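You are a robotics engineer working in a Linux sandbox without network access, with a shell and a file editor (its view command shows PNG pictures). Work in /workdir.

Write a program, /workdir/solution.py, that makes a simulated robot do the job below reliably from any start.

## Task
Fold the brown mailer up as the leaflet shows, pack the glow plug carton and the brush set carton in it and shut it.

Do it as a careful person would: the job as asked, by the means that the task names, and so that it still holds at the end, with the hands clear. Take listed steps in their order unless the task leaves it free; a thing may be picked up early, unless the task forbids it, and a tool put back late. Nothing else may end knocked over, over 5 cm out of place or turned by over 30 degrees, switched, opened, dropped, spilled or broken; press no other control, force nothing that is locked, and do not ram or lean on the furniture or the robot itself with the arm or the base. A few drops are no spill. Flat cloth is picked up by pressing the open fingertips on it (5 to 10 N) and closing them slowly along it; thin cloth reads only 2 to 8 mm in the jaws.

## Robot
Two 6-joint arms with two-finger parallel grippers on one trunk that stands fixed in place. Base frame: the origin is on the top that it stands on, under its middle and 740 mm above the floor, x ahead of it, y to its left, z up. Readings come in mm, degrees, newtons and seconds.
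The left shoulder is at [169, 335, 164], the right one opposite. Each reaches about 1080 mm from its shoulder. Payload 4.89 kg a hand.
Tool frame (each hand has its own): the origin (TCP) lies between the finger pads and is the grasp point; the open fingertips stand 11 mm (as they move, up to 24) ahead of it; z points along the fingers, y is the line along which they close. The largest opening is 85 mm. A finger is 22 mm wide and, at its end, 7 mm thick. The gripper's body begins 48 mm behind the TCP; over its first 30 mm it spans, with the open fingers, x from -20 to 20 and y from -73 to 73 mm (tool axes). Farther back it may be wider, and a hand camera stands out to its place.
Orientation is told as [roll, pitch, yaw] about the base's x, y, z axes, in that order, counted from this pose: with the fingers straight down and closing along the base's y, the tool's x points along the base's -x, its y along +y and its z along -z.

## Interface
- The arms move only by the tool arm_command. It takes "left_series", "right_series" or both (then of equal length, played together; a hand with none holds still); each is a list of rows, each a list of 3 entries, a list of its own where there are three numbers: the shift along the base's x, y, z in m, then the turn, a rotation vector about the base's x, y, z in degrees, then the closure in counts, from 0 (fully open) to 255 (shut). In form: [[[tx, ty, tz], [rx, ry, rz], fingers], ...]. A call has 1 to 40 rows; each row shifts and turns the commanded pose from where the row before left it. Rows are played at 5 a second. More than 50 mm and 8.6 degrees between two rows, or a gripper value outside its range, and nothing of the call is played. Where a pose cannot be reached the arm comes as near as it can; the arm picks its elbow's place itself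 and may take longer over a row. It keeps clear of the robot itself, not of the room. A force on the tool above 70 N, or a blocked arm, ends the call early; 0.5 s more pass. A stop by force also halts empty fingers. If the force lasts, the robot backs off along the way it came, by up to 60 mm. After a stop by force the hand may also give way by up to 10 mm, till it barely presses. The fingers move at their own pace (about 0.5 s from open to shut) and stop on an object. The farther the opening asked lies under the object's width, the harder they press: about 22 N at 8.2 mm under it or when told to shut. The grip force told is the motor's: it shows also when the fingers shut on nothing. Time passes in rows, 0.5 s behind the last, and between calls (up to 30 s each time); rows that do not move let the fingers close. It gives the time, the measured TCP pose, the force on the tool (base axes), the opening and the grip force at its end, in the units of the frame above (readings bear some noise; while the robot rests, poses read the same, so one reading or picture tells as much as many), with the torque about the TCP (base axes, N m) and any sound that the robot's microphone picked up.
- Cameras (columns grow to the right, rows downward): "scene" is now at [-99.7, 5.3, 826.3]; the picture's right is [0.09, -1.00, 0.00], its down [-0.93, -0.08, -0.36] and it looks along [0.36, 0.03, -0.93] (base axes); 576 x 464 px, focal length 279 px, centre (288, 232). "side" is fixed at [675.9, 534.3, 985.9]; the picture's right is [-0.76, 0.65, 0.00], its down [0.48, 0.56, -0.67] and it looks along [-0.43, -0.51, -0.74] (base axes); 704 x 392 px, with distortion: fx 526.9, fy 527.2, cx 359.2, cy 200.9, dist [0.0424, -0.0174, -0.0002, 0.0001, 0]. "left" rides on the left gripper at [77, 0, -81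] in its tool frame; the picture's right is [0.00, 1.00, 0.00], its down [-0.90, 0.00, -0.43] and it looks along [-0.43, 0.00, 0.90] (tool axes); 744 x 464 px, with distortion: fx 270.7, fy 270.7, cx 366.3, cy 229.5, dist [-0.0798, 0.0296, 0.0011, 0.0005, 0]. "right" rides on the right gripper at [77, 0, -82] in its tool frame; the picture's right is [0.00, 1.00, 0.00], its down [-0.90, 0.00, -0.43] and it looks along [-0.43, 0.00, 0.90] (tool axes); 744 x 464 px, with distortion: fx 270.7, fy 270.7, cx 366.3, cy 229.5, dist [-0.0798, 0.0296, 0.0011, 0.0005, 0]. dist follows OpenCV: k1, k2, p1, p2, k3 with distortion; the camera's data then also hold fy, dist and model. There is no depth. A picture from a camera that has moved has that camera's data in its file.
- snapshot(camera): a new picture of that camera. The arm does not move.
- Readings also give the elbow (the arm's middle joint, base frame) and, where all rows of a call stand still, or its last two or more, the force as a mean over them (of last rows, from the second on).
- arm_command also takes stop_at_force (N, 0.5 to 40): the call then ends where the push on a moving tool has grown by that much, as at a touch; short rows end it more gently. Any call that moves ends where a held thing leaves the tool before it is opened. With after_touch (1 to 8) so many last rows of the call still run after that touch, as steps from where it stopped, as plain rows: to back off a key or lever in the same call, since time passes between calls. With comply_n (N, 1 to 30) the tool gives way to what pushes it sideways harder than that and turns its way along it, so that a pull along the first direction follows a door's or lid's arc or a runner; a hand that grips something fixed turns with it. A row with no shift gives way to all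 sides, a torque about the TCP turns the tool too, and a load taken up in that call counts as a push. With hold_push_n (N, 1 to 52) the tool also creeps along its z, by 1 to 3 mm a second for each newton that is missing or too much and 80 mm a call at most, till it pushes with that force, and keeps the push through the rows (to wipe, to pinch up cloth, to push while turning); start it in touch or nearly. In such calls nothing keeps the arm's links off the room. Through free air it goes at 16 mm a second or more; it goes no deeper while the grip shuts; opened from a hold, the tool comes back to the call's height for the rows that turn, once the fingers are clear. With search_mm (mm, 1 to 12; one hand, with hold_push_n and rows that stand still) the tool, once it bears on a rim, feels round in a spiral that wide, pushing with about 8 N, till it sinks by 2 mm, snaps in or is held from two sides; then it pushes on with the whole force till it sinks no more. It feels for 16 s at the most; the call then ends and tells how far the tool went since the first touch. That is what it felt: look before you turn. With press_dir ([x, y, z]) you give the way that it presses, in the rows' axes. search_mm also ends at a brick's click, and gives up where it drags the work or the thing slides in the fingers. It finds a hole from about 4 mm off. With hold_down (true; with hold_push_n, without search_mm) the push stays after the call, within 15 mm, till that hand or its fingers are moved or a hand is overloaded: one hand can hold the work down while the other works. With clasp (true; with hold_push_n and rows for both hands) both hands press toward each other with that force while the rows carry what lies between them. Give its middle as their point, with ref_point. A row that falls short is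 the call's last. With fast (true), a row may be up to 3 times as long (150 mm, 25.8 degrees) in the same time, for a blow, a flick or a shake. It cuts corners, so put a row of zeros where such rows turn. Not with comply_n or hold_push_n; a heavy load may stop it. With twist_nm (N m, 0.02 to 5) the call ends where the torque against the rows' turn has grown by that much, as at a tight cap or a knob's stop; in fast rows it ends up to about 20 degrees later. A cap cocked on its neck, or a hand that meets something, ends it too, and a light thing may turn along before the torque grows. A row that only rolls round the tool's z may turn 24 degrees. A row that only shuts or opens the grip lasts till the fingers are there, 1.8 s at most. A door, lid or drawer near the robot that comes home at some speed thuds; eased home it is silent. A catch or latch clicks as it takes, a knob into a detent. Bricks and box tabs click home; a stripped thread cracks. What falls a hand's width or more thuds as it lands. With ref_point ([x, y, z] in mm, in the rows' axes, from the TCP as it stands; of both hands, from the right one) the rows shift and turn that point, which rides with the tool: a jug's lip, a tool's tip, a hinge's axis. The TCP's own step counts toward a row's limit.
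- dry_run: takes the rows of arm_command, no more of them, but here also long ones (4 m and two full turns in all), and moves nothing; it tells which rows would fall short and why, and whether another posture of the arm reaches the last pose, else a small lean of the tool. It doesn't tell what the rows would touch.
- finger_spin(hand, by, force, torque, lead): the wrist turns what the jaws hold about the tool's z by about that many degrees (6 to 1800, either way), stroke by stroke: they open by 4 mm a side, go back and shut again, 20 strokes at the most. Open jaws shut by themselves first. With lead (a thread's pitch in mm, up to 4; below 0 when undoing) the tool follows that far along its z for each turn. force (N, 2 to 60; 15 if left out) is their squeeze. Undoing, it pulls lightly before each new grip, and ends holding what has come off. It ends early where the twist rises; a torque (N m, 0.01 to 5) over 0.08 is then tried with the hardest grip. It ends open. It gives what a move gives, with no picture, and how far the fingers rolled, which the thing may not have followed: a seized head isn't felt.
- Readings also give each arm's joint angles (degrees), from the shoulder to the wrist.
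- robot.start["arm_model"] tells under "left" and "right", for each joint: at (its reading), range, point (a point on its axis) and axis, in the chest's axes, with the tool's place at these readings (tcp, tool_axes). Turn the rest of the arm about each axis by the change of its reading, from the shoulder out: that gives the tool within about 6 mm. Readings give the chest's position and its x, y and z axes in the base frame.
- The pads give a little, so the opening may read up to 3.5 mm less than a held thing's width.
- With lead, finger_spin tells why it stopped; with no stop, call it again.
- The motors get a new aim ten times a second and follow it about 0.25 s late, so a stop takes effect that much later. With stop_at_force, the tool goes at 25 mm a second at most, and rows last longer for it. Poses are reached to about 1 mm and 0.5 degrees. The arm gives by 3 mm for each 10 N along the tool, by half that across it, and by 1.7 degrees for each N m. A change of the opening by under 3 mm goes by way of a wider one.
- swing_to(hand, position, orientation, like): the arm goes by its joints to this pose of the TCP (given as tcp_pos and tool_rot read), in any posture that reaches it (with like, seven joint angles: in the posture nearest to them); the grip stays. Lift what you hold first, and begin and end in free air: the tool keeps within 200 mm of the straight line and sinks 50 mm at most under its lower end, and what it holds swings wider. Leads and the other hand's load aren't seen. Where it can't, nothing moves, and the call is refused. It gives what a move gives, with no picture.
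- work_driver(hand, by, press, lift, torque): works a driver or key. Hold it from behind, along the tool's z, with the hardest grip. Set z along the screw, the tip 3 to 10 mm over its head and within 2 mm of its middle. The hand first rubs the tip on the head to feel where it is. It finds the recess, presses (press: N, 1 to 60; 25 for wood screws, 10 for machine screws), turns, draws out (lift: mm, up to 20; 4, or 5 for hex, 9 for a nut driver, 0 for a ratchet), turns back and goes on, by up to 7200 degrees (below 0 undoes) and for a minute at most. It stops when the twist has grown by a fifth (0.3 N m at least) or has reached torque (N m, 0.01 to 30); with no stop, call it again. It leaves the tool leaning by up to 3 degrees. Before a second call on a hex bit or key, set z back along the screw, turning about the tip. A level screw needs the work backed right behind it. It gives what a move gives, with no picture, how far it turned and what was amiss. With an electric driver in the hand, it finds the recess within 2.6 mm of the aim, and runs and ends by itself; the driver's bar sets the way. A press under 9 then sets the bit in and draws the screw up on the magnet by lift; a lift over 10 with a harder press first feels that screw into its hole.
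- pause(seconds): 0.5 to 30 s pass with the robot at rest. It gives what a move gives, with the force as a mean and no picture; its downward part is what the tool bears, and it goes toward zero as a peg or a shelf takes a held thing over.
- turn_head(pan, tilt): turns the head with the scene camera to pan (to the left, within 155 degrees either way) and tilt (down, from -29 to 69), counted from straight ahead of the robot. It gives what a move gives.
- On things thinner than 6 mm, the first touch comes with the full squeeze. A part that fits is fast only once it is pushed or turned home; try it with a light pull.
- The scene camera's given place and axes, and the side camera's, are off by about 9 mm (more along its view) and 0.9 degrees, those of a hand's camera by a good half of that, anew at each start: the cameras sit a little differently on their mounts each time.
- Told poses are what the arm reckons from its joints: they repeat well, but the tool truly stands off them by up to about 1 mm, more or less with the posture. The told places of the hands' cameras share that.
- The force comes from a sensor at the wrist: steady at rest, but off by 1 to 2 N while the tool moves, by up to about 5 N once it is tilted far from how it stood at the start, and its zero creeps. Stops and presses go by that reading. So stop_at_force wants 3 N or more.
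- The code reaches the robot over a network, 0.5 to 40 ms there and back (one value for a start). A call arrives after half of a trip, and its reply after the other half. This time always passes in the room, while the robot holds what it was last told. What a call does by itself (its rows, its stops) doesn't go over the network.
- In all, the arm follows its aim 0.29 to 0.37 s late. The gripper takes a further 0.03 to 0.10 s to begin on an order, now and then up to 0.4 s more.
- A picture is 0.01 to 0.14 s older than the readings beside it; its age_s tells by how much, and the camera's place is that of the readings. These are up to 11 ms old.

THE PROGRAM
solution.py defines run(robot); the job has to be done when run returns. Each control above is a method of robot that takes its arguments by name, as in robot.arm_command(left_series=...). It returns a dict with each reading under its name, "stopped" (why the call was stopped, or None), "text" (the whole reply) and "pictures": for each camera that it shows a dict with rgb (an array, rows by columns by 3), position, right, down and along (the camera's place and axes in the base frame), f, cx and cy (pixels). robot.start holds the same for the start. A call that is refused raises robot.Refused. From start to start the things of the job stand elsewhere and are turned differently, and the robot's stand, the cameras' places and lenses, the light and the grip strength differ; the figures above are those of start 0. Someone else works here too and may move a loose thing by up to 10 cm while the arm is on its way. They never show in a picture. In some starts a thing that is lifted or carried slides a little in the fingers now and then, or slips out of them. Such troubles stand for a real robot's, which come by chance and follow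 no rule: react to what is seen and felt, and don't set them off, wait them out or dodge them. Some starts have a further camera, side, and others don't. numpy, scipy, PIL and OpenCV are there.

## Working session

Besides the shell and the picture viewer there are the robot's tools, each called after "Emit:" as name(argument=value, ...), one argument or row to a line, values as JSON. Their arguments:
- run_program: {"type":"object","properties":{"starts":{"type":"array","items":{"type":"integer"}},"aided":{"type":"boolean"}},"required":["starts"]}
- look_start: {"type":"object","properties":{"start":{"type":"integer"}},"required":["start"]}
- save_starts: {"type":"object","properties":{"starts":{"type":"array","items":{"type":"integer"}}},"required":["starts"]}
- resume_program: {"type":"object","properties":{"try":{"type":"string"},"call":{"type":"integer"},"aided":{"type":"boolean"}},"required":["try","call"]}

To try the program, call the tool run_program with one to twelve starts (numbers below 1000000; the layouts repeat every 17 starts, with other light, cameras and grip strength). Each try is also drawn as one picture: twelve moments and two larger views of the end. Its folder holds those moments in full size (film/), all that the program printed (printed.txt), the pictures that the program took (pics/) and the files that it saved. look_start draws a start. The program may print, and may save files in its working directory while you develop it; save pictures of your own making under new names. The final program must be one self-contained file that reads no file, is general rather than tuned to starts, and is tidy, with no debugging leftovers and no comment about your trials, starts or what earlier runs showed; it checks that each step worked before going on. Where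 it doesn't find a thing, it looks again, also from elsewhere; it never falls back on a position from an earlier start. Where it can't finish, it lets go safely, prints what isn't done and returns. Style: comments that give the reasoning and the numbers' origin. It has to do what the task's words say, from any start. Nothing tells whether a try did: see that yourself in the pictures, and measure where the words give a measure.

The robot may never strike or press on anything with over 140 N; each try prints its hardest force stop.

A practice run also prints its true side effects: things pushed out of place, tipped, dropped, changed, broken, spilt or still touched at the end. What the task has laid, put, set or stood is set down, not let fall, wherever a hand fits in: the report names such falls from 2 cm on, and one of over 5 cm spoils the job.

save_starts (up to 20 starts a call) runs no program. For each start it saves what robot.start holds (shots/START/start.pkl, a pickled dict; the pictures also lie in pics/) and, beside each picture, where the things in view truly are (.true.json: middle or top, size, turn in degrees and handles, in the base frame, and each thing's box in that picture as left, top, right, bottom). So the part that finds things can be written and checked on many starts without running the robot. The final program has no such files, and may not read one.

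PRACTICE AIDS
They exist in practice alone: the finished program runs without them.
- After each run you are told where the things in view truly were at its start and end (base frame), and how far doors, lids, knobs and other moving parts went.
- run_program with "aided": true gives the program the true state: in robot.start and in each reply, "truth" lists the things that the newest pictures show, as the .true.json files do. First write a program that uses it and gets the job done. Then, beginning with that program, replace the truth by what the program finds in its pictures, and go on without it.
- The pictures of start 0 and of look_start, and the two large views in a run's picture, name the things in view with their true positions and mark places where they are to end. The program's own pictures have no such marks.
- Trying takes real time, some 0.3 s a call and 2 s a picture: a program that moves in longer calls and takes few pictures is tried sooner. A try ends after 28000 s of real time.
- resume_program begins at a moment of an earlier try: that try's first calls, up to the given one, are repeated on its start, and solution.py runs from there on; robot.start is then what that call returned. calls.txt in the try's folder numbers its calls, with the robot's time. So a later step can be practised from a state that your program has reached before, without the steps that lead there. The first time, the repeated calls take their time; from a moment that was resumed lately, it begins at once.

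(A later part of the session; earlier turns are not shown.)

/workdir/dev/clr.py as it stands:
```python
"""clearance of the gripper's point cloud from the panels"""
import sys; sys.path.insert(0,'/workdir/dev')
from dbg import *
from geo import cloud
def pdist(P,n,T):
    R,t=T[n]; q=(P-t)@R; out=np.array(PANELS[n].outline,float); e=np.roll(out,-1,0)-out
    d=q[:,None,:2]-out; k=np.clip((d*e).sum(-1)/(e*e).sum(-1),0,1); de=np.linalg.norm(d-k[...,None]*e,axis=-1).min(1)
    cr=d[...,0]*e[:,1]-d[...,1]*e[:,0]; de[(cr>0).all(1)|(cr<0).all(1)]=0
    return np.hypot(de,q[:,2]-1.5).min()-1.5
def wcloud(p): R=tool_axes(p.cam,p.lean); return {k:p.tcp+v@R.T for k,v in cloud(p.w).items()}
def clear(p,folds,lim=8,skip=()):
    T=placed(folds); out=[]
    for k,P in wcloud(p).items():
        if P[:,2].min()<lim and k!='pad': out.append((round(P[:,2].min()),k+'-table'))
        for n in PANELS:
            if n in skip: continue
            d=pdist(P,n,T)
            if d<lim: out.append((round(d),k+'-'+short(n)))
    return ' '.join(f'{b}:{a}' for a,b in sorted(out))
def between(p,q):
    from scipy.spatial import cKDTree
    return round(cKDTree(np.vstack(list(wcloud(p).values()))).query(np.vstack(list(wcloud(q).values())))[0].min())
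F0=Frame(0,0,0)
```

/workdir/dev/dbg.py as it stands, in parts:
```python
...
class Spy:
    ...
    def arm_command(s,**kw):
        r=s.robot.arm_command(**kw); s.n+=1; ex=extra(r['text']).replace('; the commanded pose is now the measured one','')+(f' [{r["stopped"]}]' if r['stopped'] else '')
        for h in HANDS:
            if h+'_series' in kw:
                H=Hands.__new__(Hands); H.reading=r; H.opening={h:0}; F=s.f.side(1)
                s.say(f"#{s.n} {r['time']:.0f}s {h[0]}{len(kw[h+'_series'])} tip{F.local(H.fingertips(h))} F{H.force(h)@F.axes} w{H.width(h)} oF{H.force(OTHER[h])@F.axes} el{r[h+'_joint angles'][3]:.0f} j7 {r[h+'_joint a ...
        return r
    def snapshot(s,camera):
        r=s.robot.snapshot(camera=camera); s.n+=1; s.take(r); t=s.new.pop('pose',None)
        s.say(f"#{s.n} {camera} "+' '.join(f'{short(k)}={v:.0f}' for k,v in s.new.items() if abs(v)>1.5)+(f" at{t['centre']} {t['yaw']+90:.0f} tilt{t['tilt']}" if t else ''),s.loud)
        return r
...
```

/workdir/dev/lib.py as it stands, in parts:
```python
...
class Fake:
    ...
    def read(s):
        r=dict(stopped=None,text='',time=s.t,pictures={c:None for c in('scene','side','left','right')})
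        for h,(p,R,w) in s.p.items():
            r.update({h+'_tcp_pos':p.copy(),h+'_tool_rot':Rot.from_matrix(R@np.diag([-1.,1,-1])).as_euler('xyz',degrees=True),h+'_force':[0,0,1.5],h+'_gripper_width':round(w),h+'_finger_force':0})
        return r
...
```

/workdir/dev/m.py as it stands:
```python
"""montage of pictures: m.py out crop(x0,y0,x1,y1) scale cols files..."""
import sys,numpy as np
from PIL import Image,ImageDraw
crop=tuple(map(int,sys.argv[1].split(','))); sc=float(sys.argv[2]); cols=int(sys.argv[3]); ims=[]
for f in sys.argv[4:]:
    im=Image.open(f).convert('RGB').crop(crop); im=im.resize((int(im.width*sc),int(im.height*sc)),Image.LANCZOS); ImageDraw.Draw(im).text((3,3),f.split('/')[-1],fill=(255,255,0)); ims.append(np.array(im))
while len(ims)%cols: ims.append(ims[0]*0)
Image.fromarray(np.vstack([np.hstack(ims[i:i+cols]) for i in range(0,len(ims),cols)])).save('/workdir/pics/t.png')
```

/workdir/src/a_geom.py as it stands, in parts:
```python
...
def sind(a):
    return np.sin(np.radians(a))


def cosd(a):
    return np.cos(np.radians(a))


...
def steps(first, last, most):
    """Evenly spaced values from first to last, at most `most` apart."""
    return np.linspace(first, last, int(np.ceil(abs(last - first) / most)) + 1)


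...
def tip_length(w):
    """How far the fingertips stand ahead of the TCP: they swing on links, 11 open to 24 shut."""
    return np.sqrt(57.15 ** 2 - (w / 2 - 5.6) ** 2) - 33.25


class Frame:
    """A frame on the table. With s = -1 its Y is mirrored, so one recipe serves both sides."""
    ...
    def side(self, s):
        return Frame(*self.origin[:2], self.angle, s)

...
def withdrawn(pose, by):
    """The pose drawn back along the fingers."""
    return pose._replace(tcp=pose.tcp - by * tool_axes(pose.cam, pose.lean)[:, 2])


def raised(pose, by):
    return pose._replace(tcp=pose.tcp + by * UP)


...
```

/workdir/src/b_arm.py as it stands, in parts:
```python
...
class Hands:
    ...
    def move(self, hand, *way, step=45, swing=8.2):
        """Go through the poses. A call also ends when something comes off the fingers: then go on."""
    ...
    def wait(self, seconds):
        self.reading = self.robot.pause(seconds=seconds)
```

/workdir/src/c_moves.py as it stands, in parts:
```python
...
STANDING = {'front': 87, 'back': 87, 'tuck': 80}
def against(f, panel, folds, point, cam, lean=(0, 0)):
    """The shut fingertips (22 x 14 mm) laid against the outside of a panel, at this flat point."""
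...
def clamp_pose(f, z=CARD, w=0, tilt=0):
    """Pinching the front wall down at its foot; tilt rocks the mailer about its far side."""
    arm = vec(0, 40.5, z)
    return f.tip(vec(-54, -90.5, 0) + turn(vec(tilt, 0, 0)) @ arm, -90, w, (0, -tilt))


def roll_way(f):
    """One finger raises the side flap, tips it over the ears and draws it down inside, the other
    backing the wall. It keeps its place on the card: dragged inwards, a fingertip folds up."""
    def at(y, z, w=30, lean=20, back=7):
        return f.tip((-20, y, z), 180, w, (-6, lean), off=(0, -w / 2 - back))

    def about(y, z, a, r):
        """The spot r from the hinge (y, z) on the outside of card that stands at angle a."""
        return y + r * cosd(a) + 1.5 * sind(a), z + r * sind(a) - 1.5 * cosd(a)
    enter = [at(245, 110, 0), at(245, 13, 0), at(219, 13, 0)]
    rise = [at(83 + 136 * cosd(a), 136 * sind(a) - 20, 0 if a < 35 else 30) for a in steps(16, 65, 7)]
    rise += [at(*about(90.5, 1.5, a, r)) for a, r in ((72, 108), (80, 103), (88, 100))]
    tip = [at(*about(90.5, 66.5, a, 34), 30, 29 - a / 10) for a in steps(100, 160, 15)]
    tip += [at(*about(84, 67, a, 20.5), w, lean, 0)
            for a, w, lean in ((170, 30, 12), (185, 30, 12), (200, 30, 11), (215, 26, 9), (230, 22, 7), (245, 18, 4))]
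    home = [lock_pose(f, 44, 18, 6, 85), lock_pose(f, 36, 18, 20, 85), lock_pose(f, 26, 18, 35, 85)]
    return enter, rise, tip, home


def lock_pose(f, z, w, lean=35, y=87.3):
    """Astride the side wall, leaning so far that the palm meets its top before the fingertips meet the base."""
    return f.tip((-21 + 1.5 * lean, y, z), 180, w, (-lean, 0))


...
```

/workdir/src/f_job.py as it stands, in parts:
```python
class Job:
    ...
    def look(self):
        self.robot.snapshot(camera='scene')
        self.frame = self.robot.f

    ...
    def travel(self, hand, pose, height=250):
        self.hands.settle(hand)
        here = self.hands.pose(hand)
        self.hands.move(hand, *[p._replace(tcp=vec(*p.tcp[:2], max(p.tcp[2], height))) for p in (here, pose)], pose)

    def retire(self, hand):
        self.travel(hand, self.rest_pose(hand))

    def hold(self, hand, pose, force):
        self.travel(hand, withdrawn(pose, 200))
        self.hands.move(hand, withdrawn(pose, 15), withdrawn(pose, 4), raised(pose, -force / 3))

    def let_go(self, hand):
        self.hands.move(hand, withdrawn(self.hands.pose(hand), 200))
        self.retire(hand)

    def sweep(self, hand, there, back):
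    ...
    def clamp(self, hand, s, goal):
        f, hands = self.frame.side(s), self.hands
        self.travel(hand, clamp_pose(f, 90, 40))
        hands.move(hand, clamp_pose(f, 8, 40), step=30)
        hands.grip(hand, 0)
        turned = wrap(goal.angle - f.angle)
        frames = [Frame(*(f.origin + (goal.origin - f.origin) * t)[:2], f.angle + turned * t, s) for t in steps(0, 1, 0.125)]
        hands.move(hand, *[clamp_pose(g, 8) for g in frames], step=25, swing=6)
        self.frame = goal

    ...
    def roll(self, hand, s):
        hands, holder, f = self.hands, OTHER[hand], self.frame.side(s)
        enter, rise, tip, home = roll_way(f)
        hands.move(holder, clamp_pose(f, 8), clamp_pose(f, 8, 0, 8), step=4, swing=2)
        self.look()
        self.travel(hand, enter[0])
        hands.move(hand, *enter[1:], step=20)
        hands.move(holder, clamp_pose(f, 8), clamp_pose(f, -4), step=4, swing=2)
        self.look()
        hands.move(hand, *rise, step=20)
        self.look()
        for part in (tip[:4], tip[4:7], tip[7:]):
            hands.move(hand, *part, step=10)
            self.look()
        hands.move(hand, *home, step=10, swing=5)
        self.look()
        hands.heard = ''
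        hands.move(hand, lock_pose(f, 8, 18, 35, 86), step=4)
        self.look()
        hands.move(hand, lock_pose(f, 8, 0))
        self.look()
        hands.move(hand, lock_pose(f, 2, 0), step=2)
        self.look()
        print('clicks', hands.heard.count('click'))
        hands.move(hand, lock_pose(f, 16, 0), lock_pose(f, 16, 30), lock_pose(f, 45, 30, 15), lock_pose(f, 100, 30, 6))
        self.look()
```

Emit:
resume_program(
  try="047_start12",
  call=205,
  aided=true,
)

```text
start 12: the program ran to its end; ended at 406 s after 33 calls; force stops 0; side effects: none; picture: runs/049_start12/film.png
truly, at the start (base frame, mm): brown mailer middle [168.0, 50.0, 2.0], turned -101.0 degrees; glow plug carton middle [295.0, 311.0, 9.0], turned -126.0 degrees; brown mailer inside top [172.0, 50.0, 3.0], turned -101.0 degrees; brush set carton middle [22.0, -226.0, 10.0], turned -38.0 degrees; leaflet middle [571.0, 148.0, 133.0], turned -87.0 degrees; pen pot middle [710.0, 500.0, 49.0], turned -90.0 degrees; brown mailer tuck flap middle [416.0, 2.0, 2.0], turned to -0.0 degrees (shut 90.0, open 0.0); brown mailer lid middle [337.0, 18.0, 2.0], turned to -0.0 degrees (shut 90.0, open 0.0); brown mailer right lid wing middle [317.0, -84.0, 2.0], turned to 0.0 degrees (shut 90.0, open 0.0); brown mailer left lid wing middle [356.0, 119.0, 2.0], turned to 0.0 degrees (shut 90.0, open 0.0); brown mailer left inner wall middle [206.0, 241.0, 2.0], turned to 0.0 degrees (shut 90.0, open 0.0); notebook middle [660.0, -320.0, 7.0], turned -102.0 degrees
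truly, at the end (base frame, mm): brown mailer middle [240.0, 49.0, 2.0], turned -55.0 degrees; glow plug carton middle [295.0, 311.0, 9.0], turned -126.0 degrees; brown mailer inside top [243.0, 51.0, 3.0], turned -55.0 degrees; brush set carton middle [22.0, -226.0, 10.0], turned -38.0 degrees; brown mailer left lid wing middle [227.0, 166.0, 119.0], turned to 9.7 degrees (shut 90.0, open 0.0); brown mailer tuck flap middle [272.0, 72.0, 185.0], turned to 63.6 degrees (shut 90.0, open 0.0); brown mailer lid middle [290.0, 84.0, 119.0], turned to -0.1 degrees (shut 90.0, open 0.0); brown mailer left wall top middle [189.0, 120.0, 67.0], turned to 87.8 degrees (shut 90.0, open 0.0); brown mailer left outer wall middle [187.0, 123.0, 34.0], turned to 89.6 degrees (shut 90.0, open 0.0); brown mailer back wall middle [285.0, 81.0, 34.0], turned to 86.5 degrees (shut 90.0, open 0.0); brown mailer right inner wall middle [299.0, -35.0, 74.0], turned to 43.9 degrees (shut 90.0, open 0.0); brown mailer right lid wing middle [350.0, 0.0, 119.0], turned to -0.6 degrees (shut 90.0, open 0.0); brown mailer left front ear middle [164.0, 103.0, 33.0], turned to 89.5 degrees (shut 90.0, open 0.0); brown mailer right front ear middle [266.0, -40.0, 33.0], turned to 88.9 degrees (shut 90.0, open 0.0); brown mailer right outer wall middle [304.0, -42.0, 27.0], turned to 50.3 degrees (shut 90.0, open 0.0); leaflet middle [571.0, 148.0, 133.0], turned -87.0 degrees
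truly, parts that move: brown mailer tuck flap turns from 90 (shut) to 0 (open) degrees: -0 at the start, -0 to 78.8 on the way, 63.6 at the end; brown mailer lid turns from 90 (shut) to 0 (open) degrees: -0 at the start, -0.1 to 2 on the way, -0.1 at the end; brown mailer right lid wing turns from 90 (shut) to 0 (open) degrees: 0 at the start, -0.6 to 0.2 on the way, -0.6 at the end; brown mailer left lid wing turns from 90 (shut) to 0 (open) degrees: 0 at the start, 0 to 9.8 on the way, 9.7 at the end; brown mailer left inner wall turns from 90 (shut) to 0 (open) degrees: 0 at the start, 0 to 91.5 on the way, 91.5 at the end; brown mailer front wall turns from 90 (shut) to 0 (open) degrees: 90.1 at the start, 89.4 to 90.4 on the way, 89.4 at the end; brown mailer left wall top turns from 90 (shut) to 0 (open) degrees: 88.2 at the start, 87.8 to 88.2 on the way, 87.8 at the end; brown mailer right front ear turns from 90 (shut) to 0 (open) degrees: -6 at the start, -6 to 155.9 on the way, 88.9 at the end
lt0
#12 383s r3 tip[-20.7 -79.2  64. ] F[ 1.7 -0.5  2.8] w30.0 oF[-0.3  6.3 26.3] el136 j7 3 
#13 scene t-=84 fe+=90 i-=13 front=90 fe-=92 o-=90 i+=91 o+=90 t+=88 be-=90 back=86 at[236.0, 50.0, 2.0] 35 tilt0
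#14 386s r4 tip[-21.1 -83.5  49.5] F[0.2 1.  2.2] w22.4 oF[-0.2 -0.3  2.5] el135 j7 7 stopped in row 4 (right hand): the held thing left the tool [stopped in row 4 (right hand): the held thing left the tool; the commanded pose is now the measured one]
#15 386s l1 tip[-55.   50.1   5. ] F[-2.8  8.1 27.6] w2.8 oF[ 0.1 -1.2  0.4] el141 j7 -2 
#16 387s r1 tip[-21.  -84.1  49.2] F[-2.1  0.7  2.9] w19.2 oF[-2.5  7.5 27.2] el134 j7 8 
#17 scene t-=98 fe-=89 fe+=90 i-=52 o-=89 front=90 i+=91 o+=90 be-=89 t+=88 back=86 at[236.0, 49.0, 2.0] 35 tilt0
#18 389s r7 tip[-11.1 -84.   45.5] F[ 0.7  0.7 -1.5] w18.4 oF[-1.5 -0.3  2.8] el134 j7 9 stopped in row 3 (right hand): the held thing left the tool [stopped in row 3 (right hand): the held thing left the tool; the commanded pose is now the measured one]
#19 390s l1 tip[-53.3  49.6   4.3] F[-0.4  3.3 26.5] w3.2 oF[ 0.3 -0.7 -1.9] el141 j7 -2 
#20 392s r7 tip[ 25.8 -81.3  32.2] F[-13.8  11.6  16.8] w22.4 oF[ 7.4 -3.  23.9] el146 j7 10 
#21 scene t-=91 i-=73 o-=89 fe-=89 be-=89 fe+=90 front=90 i+=91 o+=90 t+=88 back=88 at[241.0, 54.0, 2.0] 39 tilt0
#22 394s r5 tip[ 16.3 -82.9  25.2] F[-6.  14.9 43.2] w24.8 oF[ 6.6 -4.3 21.5] el146 j7 10 
#23 scene i-=73 o-=89 t-=91 be-=89 fe-=89 fe+=90 front=90 i+=91 o+=90 t+=88 back=88 at[241.0, 54.0, 2.0] 39 tilt0
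#24 395s r1 tip[ 16.3 -83.2  25.2] F[-3.8 19.5 43.1] w23.6 oF[ 6.7 -5.6 20.8] el146 j7 9 
#25 scene i-=77 o-=89 t-=88 be-=89 fe-=89 fe+=90 front=89 i+=91 o+=90 t+=88 back=88 at[242.0, 54.0, 2.0] 39 tilt0
#26 396s r3 tip[ 15.4 -82.9  24.8] F[-3.9 17.2 58.8] w23.6 oF[ 6.6 -6.1 21.1] el146 j7 9 
#27 scene i-=78 o-=89 t-=88 be-=89 fe-=89 fe+=90 front=89 i+=91 o+=90 t+=88 back=88 at[242.0, 54.0, 1.0] 39 tilt0
clicks 0
#28 398s r7 tip[-27.7 -86.8 101. ] F[ 0.2  0.4 -0.2] w30.0 oF[ 0.3 -2.7 22.4] el129 j7 9 
#29 scene fe+=90 front=89 i-=44 i+=92 o+=90 t+=88 t-=56 fe-=89 o-=50 be-=89 at[239.0, 48.0, 2.0] 35 tilt0
#30 401s r11 tip[-149.7 -319.5  256.2] F[0.1 0.8 0.4] w0.0 oF[ 0.4 -2.5 21.5] el124 j7 -93 
#31 403s l5 tip[-53.9  50.7 108.8] F[-0.6  0.  -0.4] w40.0 oF[0.4 0.7 0.5] el133 j7 -2 
#32 406s l11 tip[194.8 170.9 257.3] F[-0.8  0.7  0.5] w0.0 oF[0.4 0.4 0.1] el124 j7 -93 
#33 scene w+=10 tuck=64 t+=88 o+=90 i+=92 back=86 t-=56 i-=44 fe+=90 fe-=89 at[240.0, 49.0, 2.0] 35 tilt0
```

```bash
cd /workdir; python3 - <<'E'
p='src/c_moves.py'; s=open(p).read()
s=s.replace("""(215, 26, 9), (230, 22, 7), (245, 18, 4))]
    home = [lock_pose(f, 44, 18, 6, 85), lock_pose(f, 36, 18, 20, 85), lock_pose(f, 26, 18, 35, 85)]
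""","""(215, 30, 9), (232, 30, 6))]
    home = [lock_pose(f, 42, 30, 10, 81), lock_pose(f, 34, 34, 22, 80), lock_pose(f, 26, 34, 35, 80)]
    home += [lock_pose(f, z, w, 35, y) for z, w, y in ((26, 27, 83), (27.5, 20, 85), (29, 13, 86.5), (31, 0, 87.3))]
""")
open(p,'w').write(s)
p='src/f_job.py'; s=open(p).read()
s=s.replace("""        hands.move(hand, *home, step=10, swing=5)
        self.look()
        hands.heard = ''
        hands.move(hand, lock_pose(f, 8, 18, 35, 86), step=4)
        self.look()
        hands.move(hand, lock_pose(f, 8, 0))
        self.look()
        hands.move(hand, lock_pose(f, 2, 0), step=2)""","""        hands.heard = ''
        hands.move(hand, *home[:3], step=10, swing=5)
        self.look()
        hands.move(hand, *home[3:], step=1.5)
        self.look()
        hands.move(hand, lock_pose(f, 12, 0), step=4)
        self.look()
        hands.move(hand, lock_pose(f, 6, 0), step=2)
        self.look()
        hands.move(hand, lock_pose(f, 1, 0), step=2)""")
open(p,'w').write(s)
p='dev/dbg.py'; s=open(p).read()
s=s.replace("""+(f' [{r["stopped"]}]' if r['stopped'] else '')""","")
open(p,'w').write(s)
E
```

```text
(no output)
```

Emit:
resume_program(
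  try="047_start12",
  call=205,
  aided=true,
)

```text
start 12: the program ran to its end; ended at 404 s after 31 calls; force stops 0; side effects: none; picture: runs/050_start12/film.png
truly, at the start (base frame, mm): brown mailer middle [168.0, 50.0, 2.0], turned -101.0 degrees; glow plug carton middle [295.0, 311.0, 9.0], turned -126.0 degrees; brown mailer inside top [172.0, 50.0, 3.0], turned -101.0 degrees; brush set carton middle [22.0, -226.0, 10.0], turned -38.0 degrees; leaflet middle [571.0, 148.0, 133.0], turned -87.0 degrees; pen pot middle [710.0, 500.0, 49.0], turned -90.0 degrees; brown mailer tuck flap middle [416.0, 2.0, 2.0], turned to -0.0 degrees (shut 90.0, open 0.0); brown mailer lid middle [337.0, 18.0, 2.0], turned to -0.0 degrees (shut 90.0, open 0.0); brown mailer right lid wing middle [317.0, -84.0, 2.0], turned to 0.0 degrees (shut 90.0, open 0.0); brown mailer left lid wing middle [356.0, 119.0, 2.0], turned to 0.0 degrees (shut 90.0, open 0.0); brown mailer left inner wall middle [206.0, 241.0, 2.0], turned to 0.0 degrees (shut 90.0, open 0.0); notebook middle [660.0, -320.0, 7.0], turned -102.0 degrees
truly, at the end (base frame, mm): brown mailer middle [230.0, 71.0, 2.0], turned -58.0 degrees; glow plug carton middle [295.0, 311.0, 9.0], turned -126.0 degrees; brown mailer inside top [234.0, 73.0, 3.0], turned -58.0 degrees; brush set carton middle [22.0, -226.0, 10.0], turned -38.0 degrees; brown mailer left lid wing middle [221.0, 186.0, 119.0], turned to 9.7 degrees (shut 90.0, open 0.0); brown mailer tuck flap middle [258.0, 88.0, 185.0], turned to 63.5 degrees (shut 90.0, open 0.0); brown mailer lid middle [278.0, 100.0, 119.0], turned to -0.1 degrees (shut 90.0, open 0.0); brown mailer left wall top middle [184.0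, 145.0, 67.0], turned to 87.9 degrees (shut 90.0, open 0.0); brown mailer left outer wall middle [182.0, 148.0, 34.0], turned to 89.6 degrees (shut 90.0, open 0.0); brown mailer left inner wall middle [186.0, 142.0, 35.0], turned to 91.4 degrees (shut 90.0, open 0.0); brown mailer back wall middle [277.0, 99.0, 34.0], turned to 88.6 degrees (shut 90.0, open 0.0); brown mailer right lid wing middle [333.0, 13.0, 119.0], turned to -0.6 degrees (shut 90.0, open 0.0); leaflet middle [571.0, 148.0, 133.0], turned -87.0 degrees; brown mailer right wall top middle [276.0, -4.0, 67.0], turned to 89.6 degrees (shut 90.0, open 0.0); brown mailer front wall middle [184.0, 42.0, 34.0], turned to 90.1 degrees (shut 90.0, open 0.0); brown mailer right front ear middle [251.0, -20.0, 33.0], turned to 89.5 degrees (shut 90.0, open 0.0)
truly, parts that move: brown mailer tuck flap turns from 90 (shut) to 0 (open) degrees: -0 at the start, -0 to 63.5 on the way, 63.5 at the end; brown mailer lid turns from 90 (shut) to 0 (open) degrees: -0 at the start, -0.2 to 1.6 on the way, -0.1 at the end; brown mailer right lid wing turns from 90 (shut) to 0 (open) degrees: 0 at the start, -0.6 to 0 on the way, -0.6 at the end; brown mailer left lid wing turns from 90 (shut) to 0 (open) degrees: 0 at the start, 0 to 9.7 on the way, 9.7 at the end; brown mailer left inner wall turns from 90 (shut) to 0 (open) degrees: 0 at the start, 0 to 91.4 on the way, 91.4 at the end; brown mailer front wall turns from 90 (shut) to 0 (open) degrees: 90.2 at the start, 90.1 to 90.3 on the way, 90.1 at the end; brown mailer left outer wall turns from 90 (shut) to 0 (open) degrees: 89.6 at the start, 89.6 to 89.6 on the way, 89.6 at the end; brown mailer left wall top turns from 90 (shut) to 0 (open) degrees: 88 at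 the start, 87.9 to 88 on the way, 87.9 at the end
o-=10 back=86 fe-=92 w+=10 lid=2 at[235.0, 50.0, 2.0] 35 tilt0
#8 380s r11 tip[ -19.5 -117.7   93.6] F[ 0.6 -0.8  0.4] w30.0 oF[ 1.   7.9 25.8] el137 j7 -9 
#9 scene i-=8 front=90 t-=12 i+=91 o+=90 t+=88 o-=82 fe-=92 be+=89 be-=89 back=86 at[235.0, 50.0, 2.0] 35 tilt0
#10 382s r4 tip[-19.4 -86.1  82.7] F[ 0.4 -1.7  2.5] w30.0 oF[ 1.4  7.4 26.1] el135 j7 0 
#11 scene i-=15 t-=40 front=90 i+=91 o+=90 fe-=92 o-=90 t+=88 be-=90 be+=89 back=86 at[236.0, 50.0, 2.0] 35 tilt0
#12 383s r3 tip[-20.1 -79.5  64.2] F[ 1.1 -0.7  3.2] w30.0 oF[ 1.   6.9 24.9] el136 j7 3 
#13 scene t-=84 i-=13 front=90 fe-=92 o-=90 i+=91 o+=90 t+=88 be-=90 be+=89 back=86 at[236.0, 50.0, 2.0] 35 tilt0
#14 385s r3 tip[-20.5 -85.   52.1] F[-0.6  2.   5.6] w30.4 oF[ 0.5  6.6 25.1] el135 j7 6 
#15 scene t-=99 fe-=92 o-=90 i-=35 front=90 i+=91 o+=90 be-=90 t+=88 be+=89 back=86 at[236.0, 50.0, 2.0] 35 tilt0
#16 387s r8 tip[ 29.7 -80.2  26. ] F[-1.2  2.3  1.5] w34.8 oF[ 2.1  4.8 23.2] el145 j7 10 
#17 scene i-=60 o-=89 be-=89 t-=98 fe-=90 front=90 i+=91 o+=90 t+=88 be+=90 back=89 at[237.0, 52.0, 2.0] 37 tilt0
#18 390s r9 tip[ 25.7 -90.   28.6] F[-3.5  2.1 -4.8] w9.6 oF[ 3.1 -0.1 21. ] el146 j7 9 
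#19 scene i-=110 o-=90 be-=90 t-=70 fe-=90 front=90 i+=91 o+=90 t+=88 be+=90 back=89 at[238.0, 50.0, 2.0] 36 tilt0
#20 391s r5 tip[ 28.5 -87.5  23.3] F[-4.6  0.7 28.1] w9.6 oF[ 3.2 -0.7 19.8] el146 j7 9 heard: click, click
#21 scene i-=99 o-=90 be-=90 t-=81 fe-=90 front=90 i+=91 o+=90 t+=88 be+=90 back=89 at[238.0, 50.0, 2.0] 36 tilt0
#22 393s r3 tip[ 29.2 -87.5  17.9] F[-4.7  1.  29.5] w9.6 oF[ 3.  -0.6 21.1] el146 j7 9 
#23 scene i-=98 o-=90 be-=90 t-=82 fe-=90 front=90 i+=91 o+=90 t+=88 be+=90 back=89 at[238.0, 50.0, 2.0] 36 tilt0
#24 394s r3 tip[ 29.2 -87.4  16.6] F[-1.3  1.6 39.2] w9.6 oF[ 3.2 -0.5 20.2] el146 j7 9 
#25 scene i-=91 o-=90 be-=90 t-=90 fe-=90 front=90 i+=91 o+=90 t+=88 be+=90 back=89 at[238.0, 50.0, 2.0] 36 tilt0
clicks 2
#26 397s r7 tip[-15.8 -86.9  99.7] F[-0.3  0.2 -0.5] w29.6 oF[ 2.8 -1.2 20. ] el129 j7 9 
#27 scene front=90 t-=90 i+=91 o+=90 t+=88 i-=90 o-=90 fe-=90 be+=90 be-=90 at[238.0, 50.0, 2.0] 36 tilt0
#28 400s r11 tip[-155.  -318.6  256.9] F[0.5 0.3 0.2] w0.0 oF[ 2.3 -0.7 20.1] el124 j7 -94 
#29 401s l5 tip[-54.1  52.  110.4] F[-0.1  0.4 -0.2] w40.0 oF[ 0.3  0.  -0.2] el133 j7 -1 
#30 404s l11 tip[196.3 165.3 257. ] F[-0.8  0.2  1. ] w0.0 oF[ 0.6  0.3 -0.1] el124 j7 -93 
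#31 scene w+=10 tuck=64 t+=88 be+=90 o+=90 i+=91 back=89 t-=90 front=90 at[230.0, 71.0, 2.0] 32 tilt0
```

```bash
cd /workdir; python3 - <<'E'
p='src/c_moves.py'; s=open(p).read()
s+='''

ERECT = {**STANDING, 'front': 90, **{(name, s): 90 for name in ('front ear', 'back ear', 'outer', 'top', 'inner') for s in (1, -1)}}


def wing_sweep(f, lean=(-22, 32)):
    def at(a):
        return against(f, ('wing', 1), {**ERECT, ('wing', 1): a}, (172, 122), 180, lean)
    start = f.tip((92, 135, 120), 180, 0, lean)
    there = [withdrawn(start, 90), start] + [at(a) for a in steps(-20, 156, 12)]
    return there, [at(a) for a in (135, 115, 95, 75)] + [withdrawn(at(70), 70)]


def fork_pose(f, lid, tuck, w=46, hinge=(56, 66.5)):
    """Upright fingers astride the lid's front corner: one sets the lid's angle, one the tuck's."""
    corner = vec(*hinge) + 105 * vec(-sind(lid), cosd(lid))
    normals = np.array([(cosd(a), sind(a)) for a in (lid, lid + tuck)])
    x, z = np.linalg.solve(normals, normals @ corner + CARD / 2 - normals[:, 0] * vec(w, -w) / 2)
    return f.tip((x, 0, z), 90, w)
'''
open(p,'w').write(s)
E
cat > /tmp/a.py <<'E'
import sys; sys.path.insert(0,'/workdir/dev')
from clr import *
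for lean in ((-22,32),(-18,42),(-30,25),(-35,35)):
  print(lean)
  th,bk=wing_sweep(F0,lean)
  for p,a in list(zip(th,[0,0,*steps(-20,156,12)]))[::2]:
    print('  ',round(a),p.tcp,clear(p,{**ERECT,('wing',1):a},6,skip=[]), 'holder',between(p,clamp_pose(F0,8)))
for lid,tuck in ((0,112),(10,114),(20,115),(35,115),(50,115),(58,112),(66,108),(74,102),(80,98)):
    p=fork_pose(F0,lid,tuck); print(lid,tuck,p.tcp-UP*tip_length(46),clear(p,{**ERECT,'back':88,'lid':lid+2,'tuck':tuck,('wing',1):90,('wing',-1):90},6))
E
python3 /tmp/a.py
```

```text
(-22, 32)
   0 [ 51.6 193.7 208.5]  holder 188
   -20 [ 83.3 125.4 136.1] link-w+:-1 pad-w+:-1 holder 139
   3 [ 66.4 135.2 137. ] link-w+:-1 pad-w+:-1 holder 139
   27 [ 46.9 136.8 138. ] link-w+:-1 pad-w+:-1 holder 133
   50 [ 28.3 129.7 139. ] pad-w+:0 link-w+:1 holder 120
   74 [ 14.6 114.8 139.7] pad-w+:0 holder 102
   97 [  9.2  94.2 140. ] pad-w+:0 holder 81
   121 [ 10.5  79.5 139.9] pad-w+:0 link-tuck:1 holder 67
   144 [ 17.8  64.9 139.5] link-tuck:-1 pad-w+:0 holder 55
(-18, 42)
   0 [ 60.  209.7 199.4]  holder 219
   -20 [ 84.7 128.9 134.2] link-w+:-1 pad-w+:-1 holder 157
   3 [ 67.4 138.5 135.1] link-w+:-1 pad-w+:-1 holder 157
   27 [ 47.4 139.5 136.2] pad-w+:0 link-w+:1 holder 150
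   50 [ 29.9 132.8 137.1] pad-w+:0 holder 136
   74 [ 16.2 117.6 137.8] pad-w+:0 holder 117
   97 [ 11.1  96.8 138.1] pad-w+:0 holder 96
   121 [ 12.5  82.4 138. ] pad-w+:0 link-tuck:3 holder 84
   144 [ 19.8  68.1 137.6] link-tuck:-1 pad-w+:0 holder 74
(-30, 25)
   0 [ 37.  180.8 208.2]  holder 160
   -20 [ 80.6 122.6 136. ] link-w+:-1 pad-w+:-1 holder 122
   3 [ 64.2 132.5 136.9] link-w+:-1 pad-w+:-1 holder 122
   27 [ 45.2 134.9 137.9] link-w+:-1 pad-w+:-1 holder 118
   50 [ 25.4 127.2 138.9] link-w+:0 pad-w+:0 holder 105
   74 [ 11.7 112.3 139.6] pad-w+:0 link-w+:3 holder 88
   97 [  6.2  91.8 139.9] pad-w+:0 link-w+:6 holder 67
   121 [  7.5  76.8 139.8] pad-w+:0 link-tuck:4 holder 52
   144 [ 15.1  62.  139.4] link-tuck:-1 pad-w+:0 holder 39
(-35, 35)
   0 [ 30.9 196.1 193.8]  holder 185
   -20 [ 79.  125.9 133. ] link-w+:-1 pad-w+:-1 holder 131
   3 [ 63.4 135.7 133.8] link-w+:-1 pad-w+:-1 holder 134
   27 [ 43.8 138.  134.9] link-w+:-1 pad-w+:-1 holder 130
   50 [ 24.  130.2 135.9] pad-w+:0 link-w+:3 holder 118
   74 [ 10.4 115.6 136.6] pad-w+:0 holder 102
   97 [  4.9  95.1 136.9] pad-w+:0 holder 81
   121 [  7.1  78.5 136.8] pad-w+:0 holder 65
   144 [ 15.1  64.3 136.4] pad-w+:0 link-tuck:2 holder 52
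0 112 [ 34.5   0.  155.1] pad-lid:0 pad-tuck:0
10 114 [ 20.7   0.  144.7] pad-lid:0 pad-tuck:0
20 115 [ 10.    0.  134.2] pad-lid:0 pad-tuck:0
35 115 [ -2.1   0.  119.3] pad-lid:0 pad-tuck:0
50 115 [-10.7   0.  105.1] pad-lid:0 pad-tuck:0
58 112 [-15.7   0.   98.7] pad-lid:0 pad-tuck:0
66 108 [-20.3   0.   91.9] pad-lid:0 pad-tuck:0
74 102 [-24.2   0.   84.5] pad-lid:0 pad-tuck:0
80 98 [-26.1   0.   78.4] pad-lid:0 pad-tuck:0
```

```bash
cd /workdir; python3 - <<'E'
p='src/c_moves.py'; s=open(p).read()
s=s.replace("lean=(-22, 32)","lean=(-32, 35)").replace("(172, 122), 180, lean)","(164, 122), 180, lean)").replace("f.tip((92, 135, 120), 180","f.tip((88, 130, 112), 180")
s+='''

def clamp_way(f):
    """In from the front, where the knuckles pass the tuck."""
    return [f.tip((-90, -50, 130), -90, 32), f.tip((-75, -50, 82), -90, 32), clamp_pose(f, 76, 32), clamp_pose(f, 8, 32)]


def rim_hold(f):
    """On the outer half of the far side wall's top, outside the wing's path."""
    return f.tip((-25, -87, 68), 180, 0, (0, -22), off=(0, 7))
'''
open(p,'w').write(s)
p='src/f_job.py'; s=open(p).read()
s=s.replace("""        self.travel(hand, clamp_pose(f, 90, 40))
        hands.move(hand, clamp_pose(f, 8, 40), step=30)
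""","""        way = clamp_way(f)
        self.travel(hand, way[0])
        hands.move(hand, *way[1:], step=25)
""")
s+='''
    def unclamp(self, hand, s):
        f = self.frame.side(s)
        self.hands.move(hand, clamp_pose(f, 8), *clamp_way(f)[::-1], step=25)
        self.retire(hand)
'''
open(p,'w').write(s)
E
cat > solution.py <<'E'
import sys; sys.path.insert(0,'/workdir/dev')
from dbg import *
def run(robot):
    robot=Spy(robot); j=Job(robot); j.look(); H=j.hands
    robot.show=True
    for hand,s,goal in (('right',-1,Frame(235,50,35)),('left',1,Frame(235,-50,-35))):
        j.clamp(OTHER[hand],s,goal); H.move(OTHER[hand],clamp_pose(goal.side(s),2)); 
        j.sweep(hand,*wing_sweep(goal.side(s))); j.retire(hand); j.unclamp(OTHER[hand],s); j.look()
    f=j.frame
    j.hold('right',rim_hold(f),12); j.look()
    p=fork_pose(f,0,112); j.travel('left',raised(p,70)); H.move('left',p,step=10); j.look()
    for lid,tuck in ((15,114),(30,115),(45,115),(58,112),(66,108),(74,102),(80,98)):
        H.move('left',fork_pose(f,lid,tuck),step=8); j.look()
    for z in (71,68,65,62):
        H.move('left',f.tip((-18,0,z),90,46),step=3); j.look()
    H.wait(5); H.move('left',f.tip((-18,0,150),90,46),step=10); j.look(); j.retire('left'); j.let_go('right'); H.wait(10); j.look(); robot.snapshot(camera='side')
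E
tail -1 runs/050_start12/calls.txt
```

```text
236 404.2 s snapshot
```

Emit:
resume_program(
  try="050_start12",
  call=236,
  aided=true,
)

```text
start 12: the program ran to its end; ended at 532 s after 72 calls; force stops 0; side effects: none; picture: runs/051_start12/film.png
truly, at the start (base frame, mm): brown mailer middle [168.0, 50.0, 2.0], turned -101.0 degrees; glow plug carton middle [295.0, 311.0, 9.0], turned -126.0 degrees; brown mailer inside top [172.0, 50.0, 3.0], turned -101.0 degrees; brush set carton middle [22.0, -226.0, 10.0], turned -38.0 degrees; leaflet middle [571.0, 148.0, 133.0], turned -87.0 degrees; pen pot middle [710.0, 500.0, 49.0], turned -90.0 degrees; brown mailer tuck flap middle [416.0, 2.0, 2.0], turned to -0.0 degrees (shut 90.0, open 0.0); brown mailer lid middle [337.0, 18.0, 2.0], turned to -0.0 degrees (shut 90.0, open 0.0); brown mailer right lid wing middle [317.0, -84.0, 2.0], turned to 0.0 degrees (shut 90.0, open 0.0); brown mailer left lid wing middle [356.0, 119.0, 2.0], turned to 0.0 degrees (shut 90.0, open 0.0); brown mailer left inner wall middle [206.0, 241.0, 2.0], turned to 0.0 degrees (shut 90.0, open 0.0); notebook middle [660.0, -320.0, 7.0], turned -102.0 degrees
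truly, at the end (base frame, mm): brown mailer middle [239.0, -49.0, 2.0], turned -125.0 degrees; glow plug carton middle [295.0, 311.0, 9.0], turned -126.0 degrees; brush set carton middle [22.0, -226.0, 10.0], turned -38.0 degrees; brown mailer right lid wing middle [193.0, -114.0, 87.0], turned to 90.9 degrees (shut 90.0, open 0.0); brown mailer right wall top middle [189.0, -121.0, 67.0], turned to 89.5 degrees (shut 90.0, open 0.0); brown mailer lid middle [252.0, -58.0, 104.0], turned to 43.6 degrees (shut 90.0, open 0.0); brown mailer right back ear middle [213.0, -138.0, 32.0], turned to 89.5 degrees (shut 90.0, open 0.0); brown mailer right outer wall middle [187.0, -124.0, 34.0], turned to 89.6 degrees (shut 90.0, open 0.0); brown mailer back wall middle [283.0, -79.0, 34.0], turned to 91.1 degrees (shut 90.0, open 0.0); brown mailer tuck flap middle [202.0, -24.0, 124.0], turned to 81.6 degrees (shut 90.0, open 0.0); brown mailer right front ear middle [165.0, -104.0, 32.0], turned to 89.5 degrees (shut 90.0, open 0.0); brown mailer left wall top middle [289.0, 23.0, 67.0], turned to 87.6 degrees (shut 90.0, open 0.0); leaflet middle [571.0, 148.0, 133.0], turned -87.0 degrees; brown mailer left outer wall middle [291.0, 26.0, 34.0], turned to 89.6 degrees (shut 90.0, open 0.0); brown mailer left inner wall middle [286.0, 20.0, 35.0], turned to 91.8 degrees (shut 90.0, open 0.0); brown mailer front wall middle [195.0, -19.0, 34.0], turned to 90.9 degrees (shut 90.0, open 0.0)
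truly, parts that move: brown mailer tuck flap turns from 90 (shut) to 0 (open) degrees: -0 at the start, -0 to 128.9 on the way, 81.6 at the end; brown mailer lid turns from 90 (shut) to 0 (open) degrees: -0 at the start, -1.9 to 73 on the way, 43.6 at the end; brown mailer right lid wing turns from 90 (shut) to 0 (open) degrees: 0 at the start, -0.6 to 155.4 on the way, 90.9 at the end; brown mailer left lid wing turns from 90 (shut) to 0 (open) degrees: 0 at the start, 0 to 161.1 on the way, 94.5 at the end; brown mailer left inner wall turns from 90 (shut) to 0 (open) degrees: 0 at the start, 0 to 91.8 on the way, 91.8 at the end; brown mailer front wall turns from 90 (shut) to 0 (open) degrees: 90.2 at the start, 89.8 to 91 on the way, 90.9 at the end; brown mailer left outer wall turns from 90 (shut) to 0 (open) degrees: 89.6 at the start, 89.6 to 89.6 on the way, 89.6 at the end; brown mailer left wall top turns from 90 (shut) to 0 (open) degrees: 88 at the start, 87.6 to 88 on the way, 87.6 at the end
=91 t+=88 front=91 at[224.0, -40.0, 2.0] -35 tilt0
#50 497s l2 tip[  1.2  -0.8 106. ] F[16.1  1.1 42.4] w52.8 oF[-14.9  -2.   -5.4] el120 j7 -70 
#51 scene tuck=125 lid=31 w-=91 t-=90 o-=90 i-=90 fe-=90 be-=90 w+=94 t+=88 front=91 back=91 at[224.0, -40.0, 2.0] -35 tilt0
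#52 498s l1 tip[-8.4 -0.8 89.9] F[-2.7  1.  24.5] w52.8 oF[-0.9  0.4 -0.1] el122 j7 -69 
#53 scene lid=57 tuck=127 w-=91 t-=90 o-=90 i-=90 fe-=90 be-=90 w+=94 front=91 back=91 t+=88 at[223.0, -39.0, 2.0] -35 tilt1
#54 500s l4 tip[ 0.  -1.2 82.5] F[-1.4 -0.3 18.1] w66.0 oF[-1.1 -0.   0. ] el121 j7 -70 
#55 scene lid=68 tuck=121 t-=90 w-=91 fe-=90 o-=90 i-=90 front=91 be-=90 w+=94 back=91 t+=88 at[224.0, -40.0, 8.0] -35 tilt7
#56 501s l1 tip[-1.3 -0.7 79.5] F[-1.7  0.7 15.1] w70.0 oF[-0.5  0.   0.2] el121 j7 -70 
#57 scene lid=70 tuck=119 t-=90 w-=91 fe-=90 o-=90 i-=90 front=91 be-=90 w+=94 back=91 t+=88 at[224.0, -40.0, 8.0] -34 tilt7
#58 502s l1 tip[-2.2 -0.7 76.8] F[-1.3  0.6 14.1] w73.2 oF[-1.  -0.2  0.2] el122 j7 -70 
#59 scene lid=71 tuck=117 t-=90 w-=91 fe-=90 o-=90 i-=90 front=91 be-=90 w+=94 back=91 t+=88 at[224.0, -40.0, 7.0] -34 tilt6
#60 503s l1 tip[-2.4 -1.  73.6] F[-2.  -1.6 12.4] w75.6 oF[-0.8 -0.1  0.2] el122 j7 -70 
#61 scene lid=73 tuck=115 t-=90 w-=91 fe-=90 o-=90 i-=90 front=91 be-=90 back=91 w+=94 t+=88 at[224.0, -40.0, 7.0] -34 tilt6
#62 pause {'seconds': 5}
#63 510s l9 tip[ -4.1  -0.2 106.7] F[ 0.1 -0.8  0.8] w49.2 oF[-0.7 -0.  -0.2] el118 j7 -70 stopped in row 7 (left hand): the held thing left the tool
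#64 511s r1 tip[-13.1 -96.3  75.1] F[-0.9  0.  -0.2] w0.0 oF[0.4 0.3 2.1] el159 j7 80 right hand out of reach, approached as far as the arm can: row 1 (row 1: the arm would meet the robot's body; short by 14.0 mm and 0.0 degrees)
#65 513s l5 tip[ -3.6   0.2 149.1] F[-0.6 -0.3  0.1] w45.6 oF[-0.9  0.1  0. ] el114 j7 -70 
#66 scene w-=91 t-=90 tuck=82 fe-=90 o-=90 i-=90 lid=44 be-=90 w+=94 front=91 t+=88 back=91 at[239.0, -49.0, 2.0] -35 tilt0
#67 516s l11 tip[-150.1  320.5  256.9] F[-0.2 -1.   0.6] w0.0 oF[-1.   0.7  0.1] el124 j7 -94 
#68 517s r5 tip[ -29.4 -175.8  274.5] F[-0.8  0.1  0.1] w0.0 oF[-0.  -0.5  0.1] el134 j7 72 
#69 522s r18 tip[ 194.  -171.   257.4] F[-0.5 -0.3 -0.1] w0.0 oF[-0.2 -0.3  0.4] el125 j7 -93 
#70 pause {'seconds': 10}
#71 scene w-=91 t-=90 lid=44 be-=90 o-=90 i-=90 back=91 tuck=82 fe-=90 w+=94 t+=88 at[239.0, -49.0, 2.0] -35 tilt0
#72 side w-=91 t-=90 lid=44 be-=90 o-=90 i-=90 back=91 tuck=82 fe-=90 w+=94 t+=88 at[239.0, -49.0, 2.0] -35 tilt0
```

```bash
cd /workdir; sed -n '8,14p;24,52p' runs/051_start12/log.txt | cut -c1-230; python3 dev/m.py 200,120,420,300 2.8 2 runs/051_start12/film/*scene* 2>/dev/null; ls runs/051_start12/film
```

```text
#8 418s r2 tip[  87.4 -146.6  111.5] F[0.4 1.4 0.5] w0.0 oF[-1.1  3.2 15.7] el142 j7 -11 
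#9 422s r16 tip[ 28.7 -65.1 111.9] F[-1.2  0.7 -0.1] w0.0 oF[-1.5  2.6 14.4] el148 j7 3 
#10 pause {'seconds': 6}
#11 scene w-=155 front=91 i+=92 o+=90 t-=90 lid=-2 t+=88 tuck=64 be+=90 i-=90 be-=90 o-=90 at[236.0, 51.0, 2.0] 36 tilt0
#12 431s r7 tip[ -13.9 -144.5  159.3] F[ 0.3  2.3 -0.1] w0.0 oF[-0.9  2.5 15.6] el151 j7 -25 
#13 scene front=91 i+=92 o+=90 t+=88 be+=90 w-=91 back=89 t-=90 fe-=90 i-=90 w+=10 at[237.0, 50.0, 2.0] 36 tilt1
#14 434s r12 tip[-154.8 -320.3  256.5] F[0.  0.4 0.2] w0.0 oF[-1.1  3.3 15.4] el124 j7 -93 
#24 456s l2 tip[  90.5 -120.9  112.9] F[ 0.2 -0.4  1.8] w0.0 oF[-2.2 -0.6 13.1] el142 j7 -11 
#25 459s l16 tip[ -6.7 -97.  112.9] F[1.2 1.3 1.2] w0.0 oF[-2.  -2.1 12.9] el148 j7 3 
#26 pause {'seconds': 6}
#27 scene w+=161 fe-=90 front=91 i-=90 o-=90 lid=-2 t+=88 t-=90 tuck=64 be-=90 i+=92 be+=90 at[236.0, -49.0, 2.0] -35 tilt1
#28 468s l7 tip[-10.1 141.4 160.2] F[ 0.7 -0.7  0.9] w0.0 oF[ 0.7 -2.9 16.8] el151 j7 -25 
#29 scene fe-=90 front=91 i-=90 o-=90 t-=90 be-=90 w+=95 back=89 w-=91 t+=88 i+=92 at[236.0, -49.0, 2.0] -35 tilt1
#30 471s l12 tip[-147.2  322.6  256.9] F[ 0.5 -0.5  0.5] w0.0 oF[-0.2 -1.3 15. ] el124 j7 -93 
#31 474s r9 tip[-90.  -49.8 129.9] F[ 0.  -0.2 -0.3] w32.0 oF[ 0.2 -0.5  0.8] el129 j7 4 
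#32 477s r11 tip[ 196.5 -168.5  256.2] F[-0.1  0.1  0.1] w0.0 oF[-0.3 -0.5  0.6] el124 j7 -93 
#33 scene w-=91 tuck=64 t-=90 be-=90 o-=90 i-=90 back=89 w+=95 fe-=90 t+=88 at[236.0, -48.0, 2.0] -35 tilt0
#34 481s r18 tip[ -26.4 -168.7  251.8] F[-0.4  0.2  0.1] w0.0 oF[ 0.3 -0.5  0.3] el137 j7 73 
#35 483s r7 tip[-25.7 -96.8  75.2] F[-0.4  0.2  0.4] w0.0 oF[-0.7 -0.  -0.2] el159 j7 79 right hand out of reach, approached as far as the arm can: row 6 (row 6: the arm would meet the robot's body; short by 6.0 mm and 0.0 degrees
#36 scene t-=90 w-=91 fe-=90 o-=90 i-=90 be-=90 front=91 back=89 tuck=64 w+=95 t+=88 at[236.0, -48.0, 2.0] -35 tilt0
#37 486s l11 tip[ 34.8  -0.8 224.9] F[-0.4  0.4  0.3] w46.0 oF[-0.8  0.2  0.6] el100 j7 -72 
#38 488s l7 tip[ 34.6  -0.7 155.3] F[-0.3 -0.2  2.2] w46.4 oF[-0.8  0.4  0.8] el107 j7 -72 
#39 scene tuck=111 t-=90 lid=2 w-=91 fe-=90 o-=90 i-=90 be-=90 w+=95 front=91 back=89 t+=88 at[236.0, -49.0, 2.0] -35 tilt0
#40 490s l4 tip[ 15.3   0.3 140.4] F[ 1.3 -0.2  3.8] w46.8 oF[-0.3  0.4  0.3] el111 j7 -72 
#41 scene tuck=116 t-=90 lid=11 w-=91 fe-=90 o-=90 i-=90 be-=90 w+=95 front=91 t+=88 back=90 at[235.0, -48.0, 2.0] -35 tilt0
#42 491s l3 tip[  3.    0.2 125.8] F[1.5 0.2 4.7] w47.2 oF[-0.1  0.2  0.4] el114 j7 -71 
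#43 scene tuck=124 t-=90 lid=17 w-=91 o-=90 i-=90 fe-=90 be-=90 w+=95 t+=88 back=91 front=91 at[229.0, -43.0, 2.0] -35 tilt0
#44 492s l3 tip[  1.7  -1.1 112.6] F[1.7 0.5 6.7] w48.0 oF[-0.8  0.5  0.4] el117 j7 -71 
#45 scene tuck=129 lid=25 w-=91 t-=90 o-=90 i-=90 fe-=90 be-=90 w+=94 back=91 t+=88 front=91 at[224.0, -40.0, 2.0] -35 tilt0
#46 494s l2 tip[  4.2  -0.8 108.6] F[ 9.8  1.9 20.1] w49.6 oF[-6.9 -0.7 -1.9] el118 j7 -70 
#47 scene tuck=128 lid=29 w-=91 t-=90 o-=90 i-=90 fe-=90 be-=90 w+=94 back=91 t+=88 front=91 at[224.0, -40.0, 2.0] -35 tilt0
#48 495s l2 tip[  2.6  -0.8 107.7] F[13.   1.1 31.8] w51.2 oF[-11.1  -1.8  -4.4] el119 j7 -70 
#49 scene tuck=126 lid=30 w-=91 t-=90 o-=90 i-=90 fe-=90 be-=90 w+=94 back=91 t+=88 front=91 at[224.0, -40.0, 2.0] -35 tilt0
#50 497s l2 tip[  1.2  -0.8 106. ] F[16.1  1.1 42.4] w52.8 oF[-14.9  -2.   -5.4] el120 j7 -70 
#51 scene tuck=125 lid=31 w-=91 t-=90 o-=90 i-=90 fe-=90 be-=90 w+=94 t+=88 front=91 back=91 at[224.0, -40.0, 2.0] -35 tilt0
#52 498s l1 tip[-8.4 -0.8 89.9] F[-2.7  1.  24.5] w52.8 oF[-0.9  0.4 -0.1] el122 j7 -69 
00_368s.png
01_404s.png
02_429s.png
03_440s.png
04_468s.png
05_483s.png
06_491s.png
07_494s.png
08_498s.png
09_501s.png
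10_513s.png
11_532s.png
```

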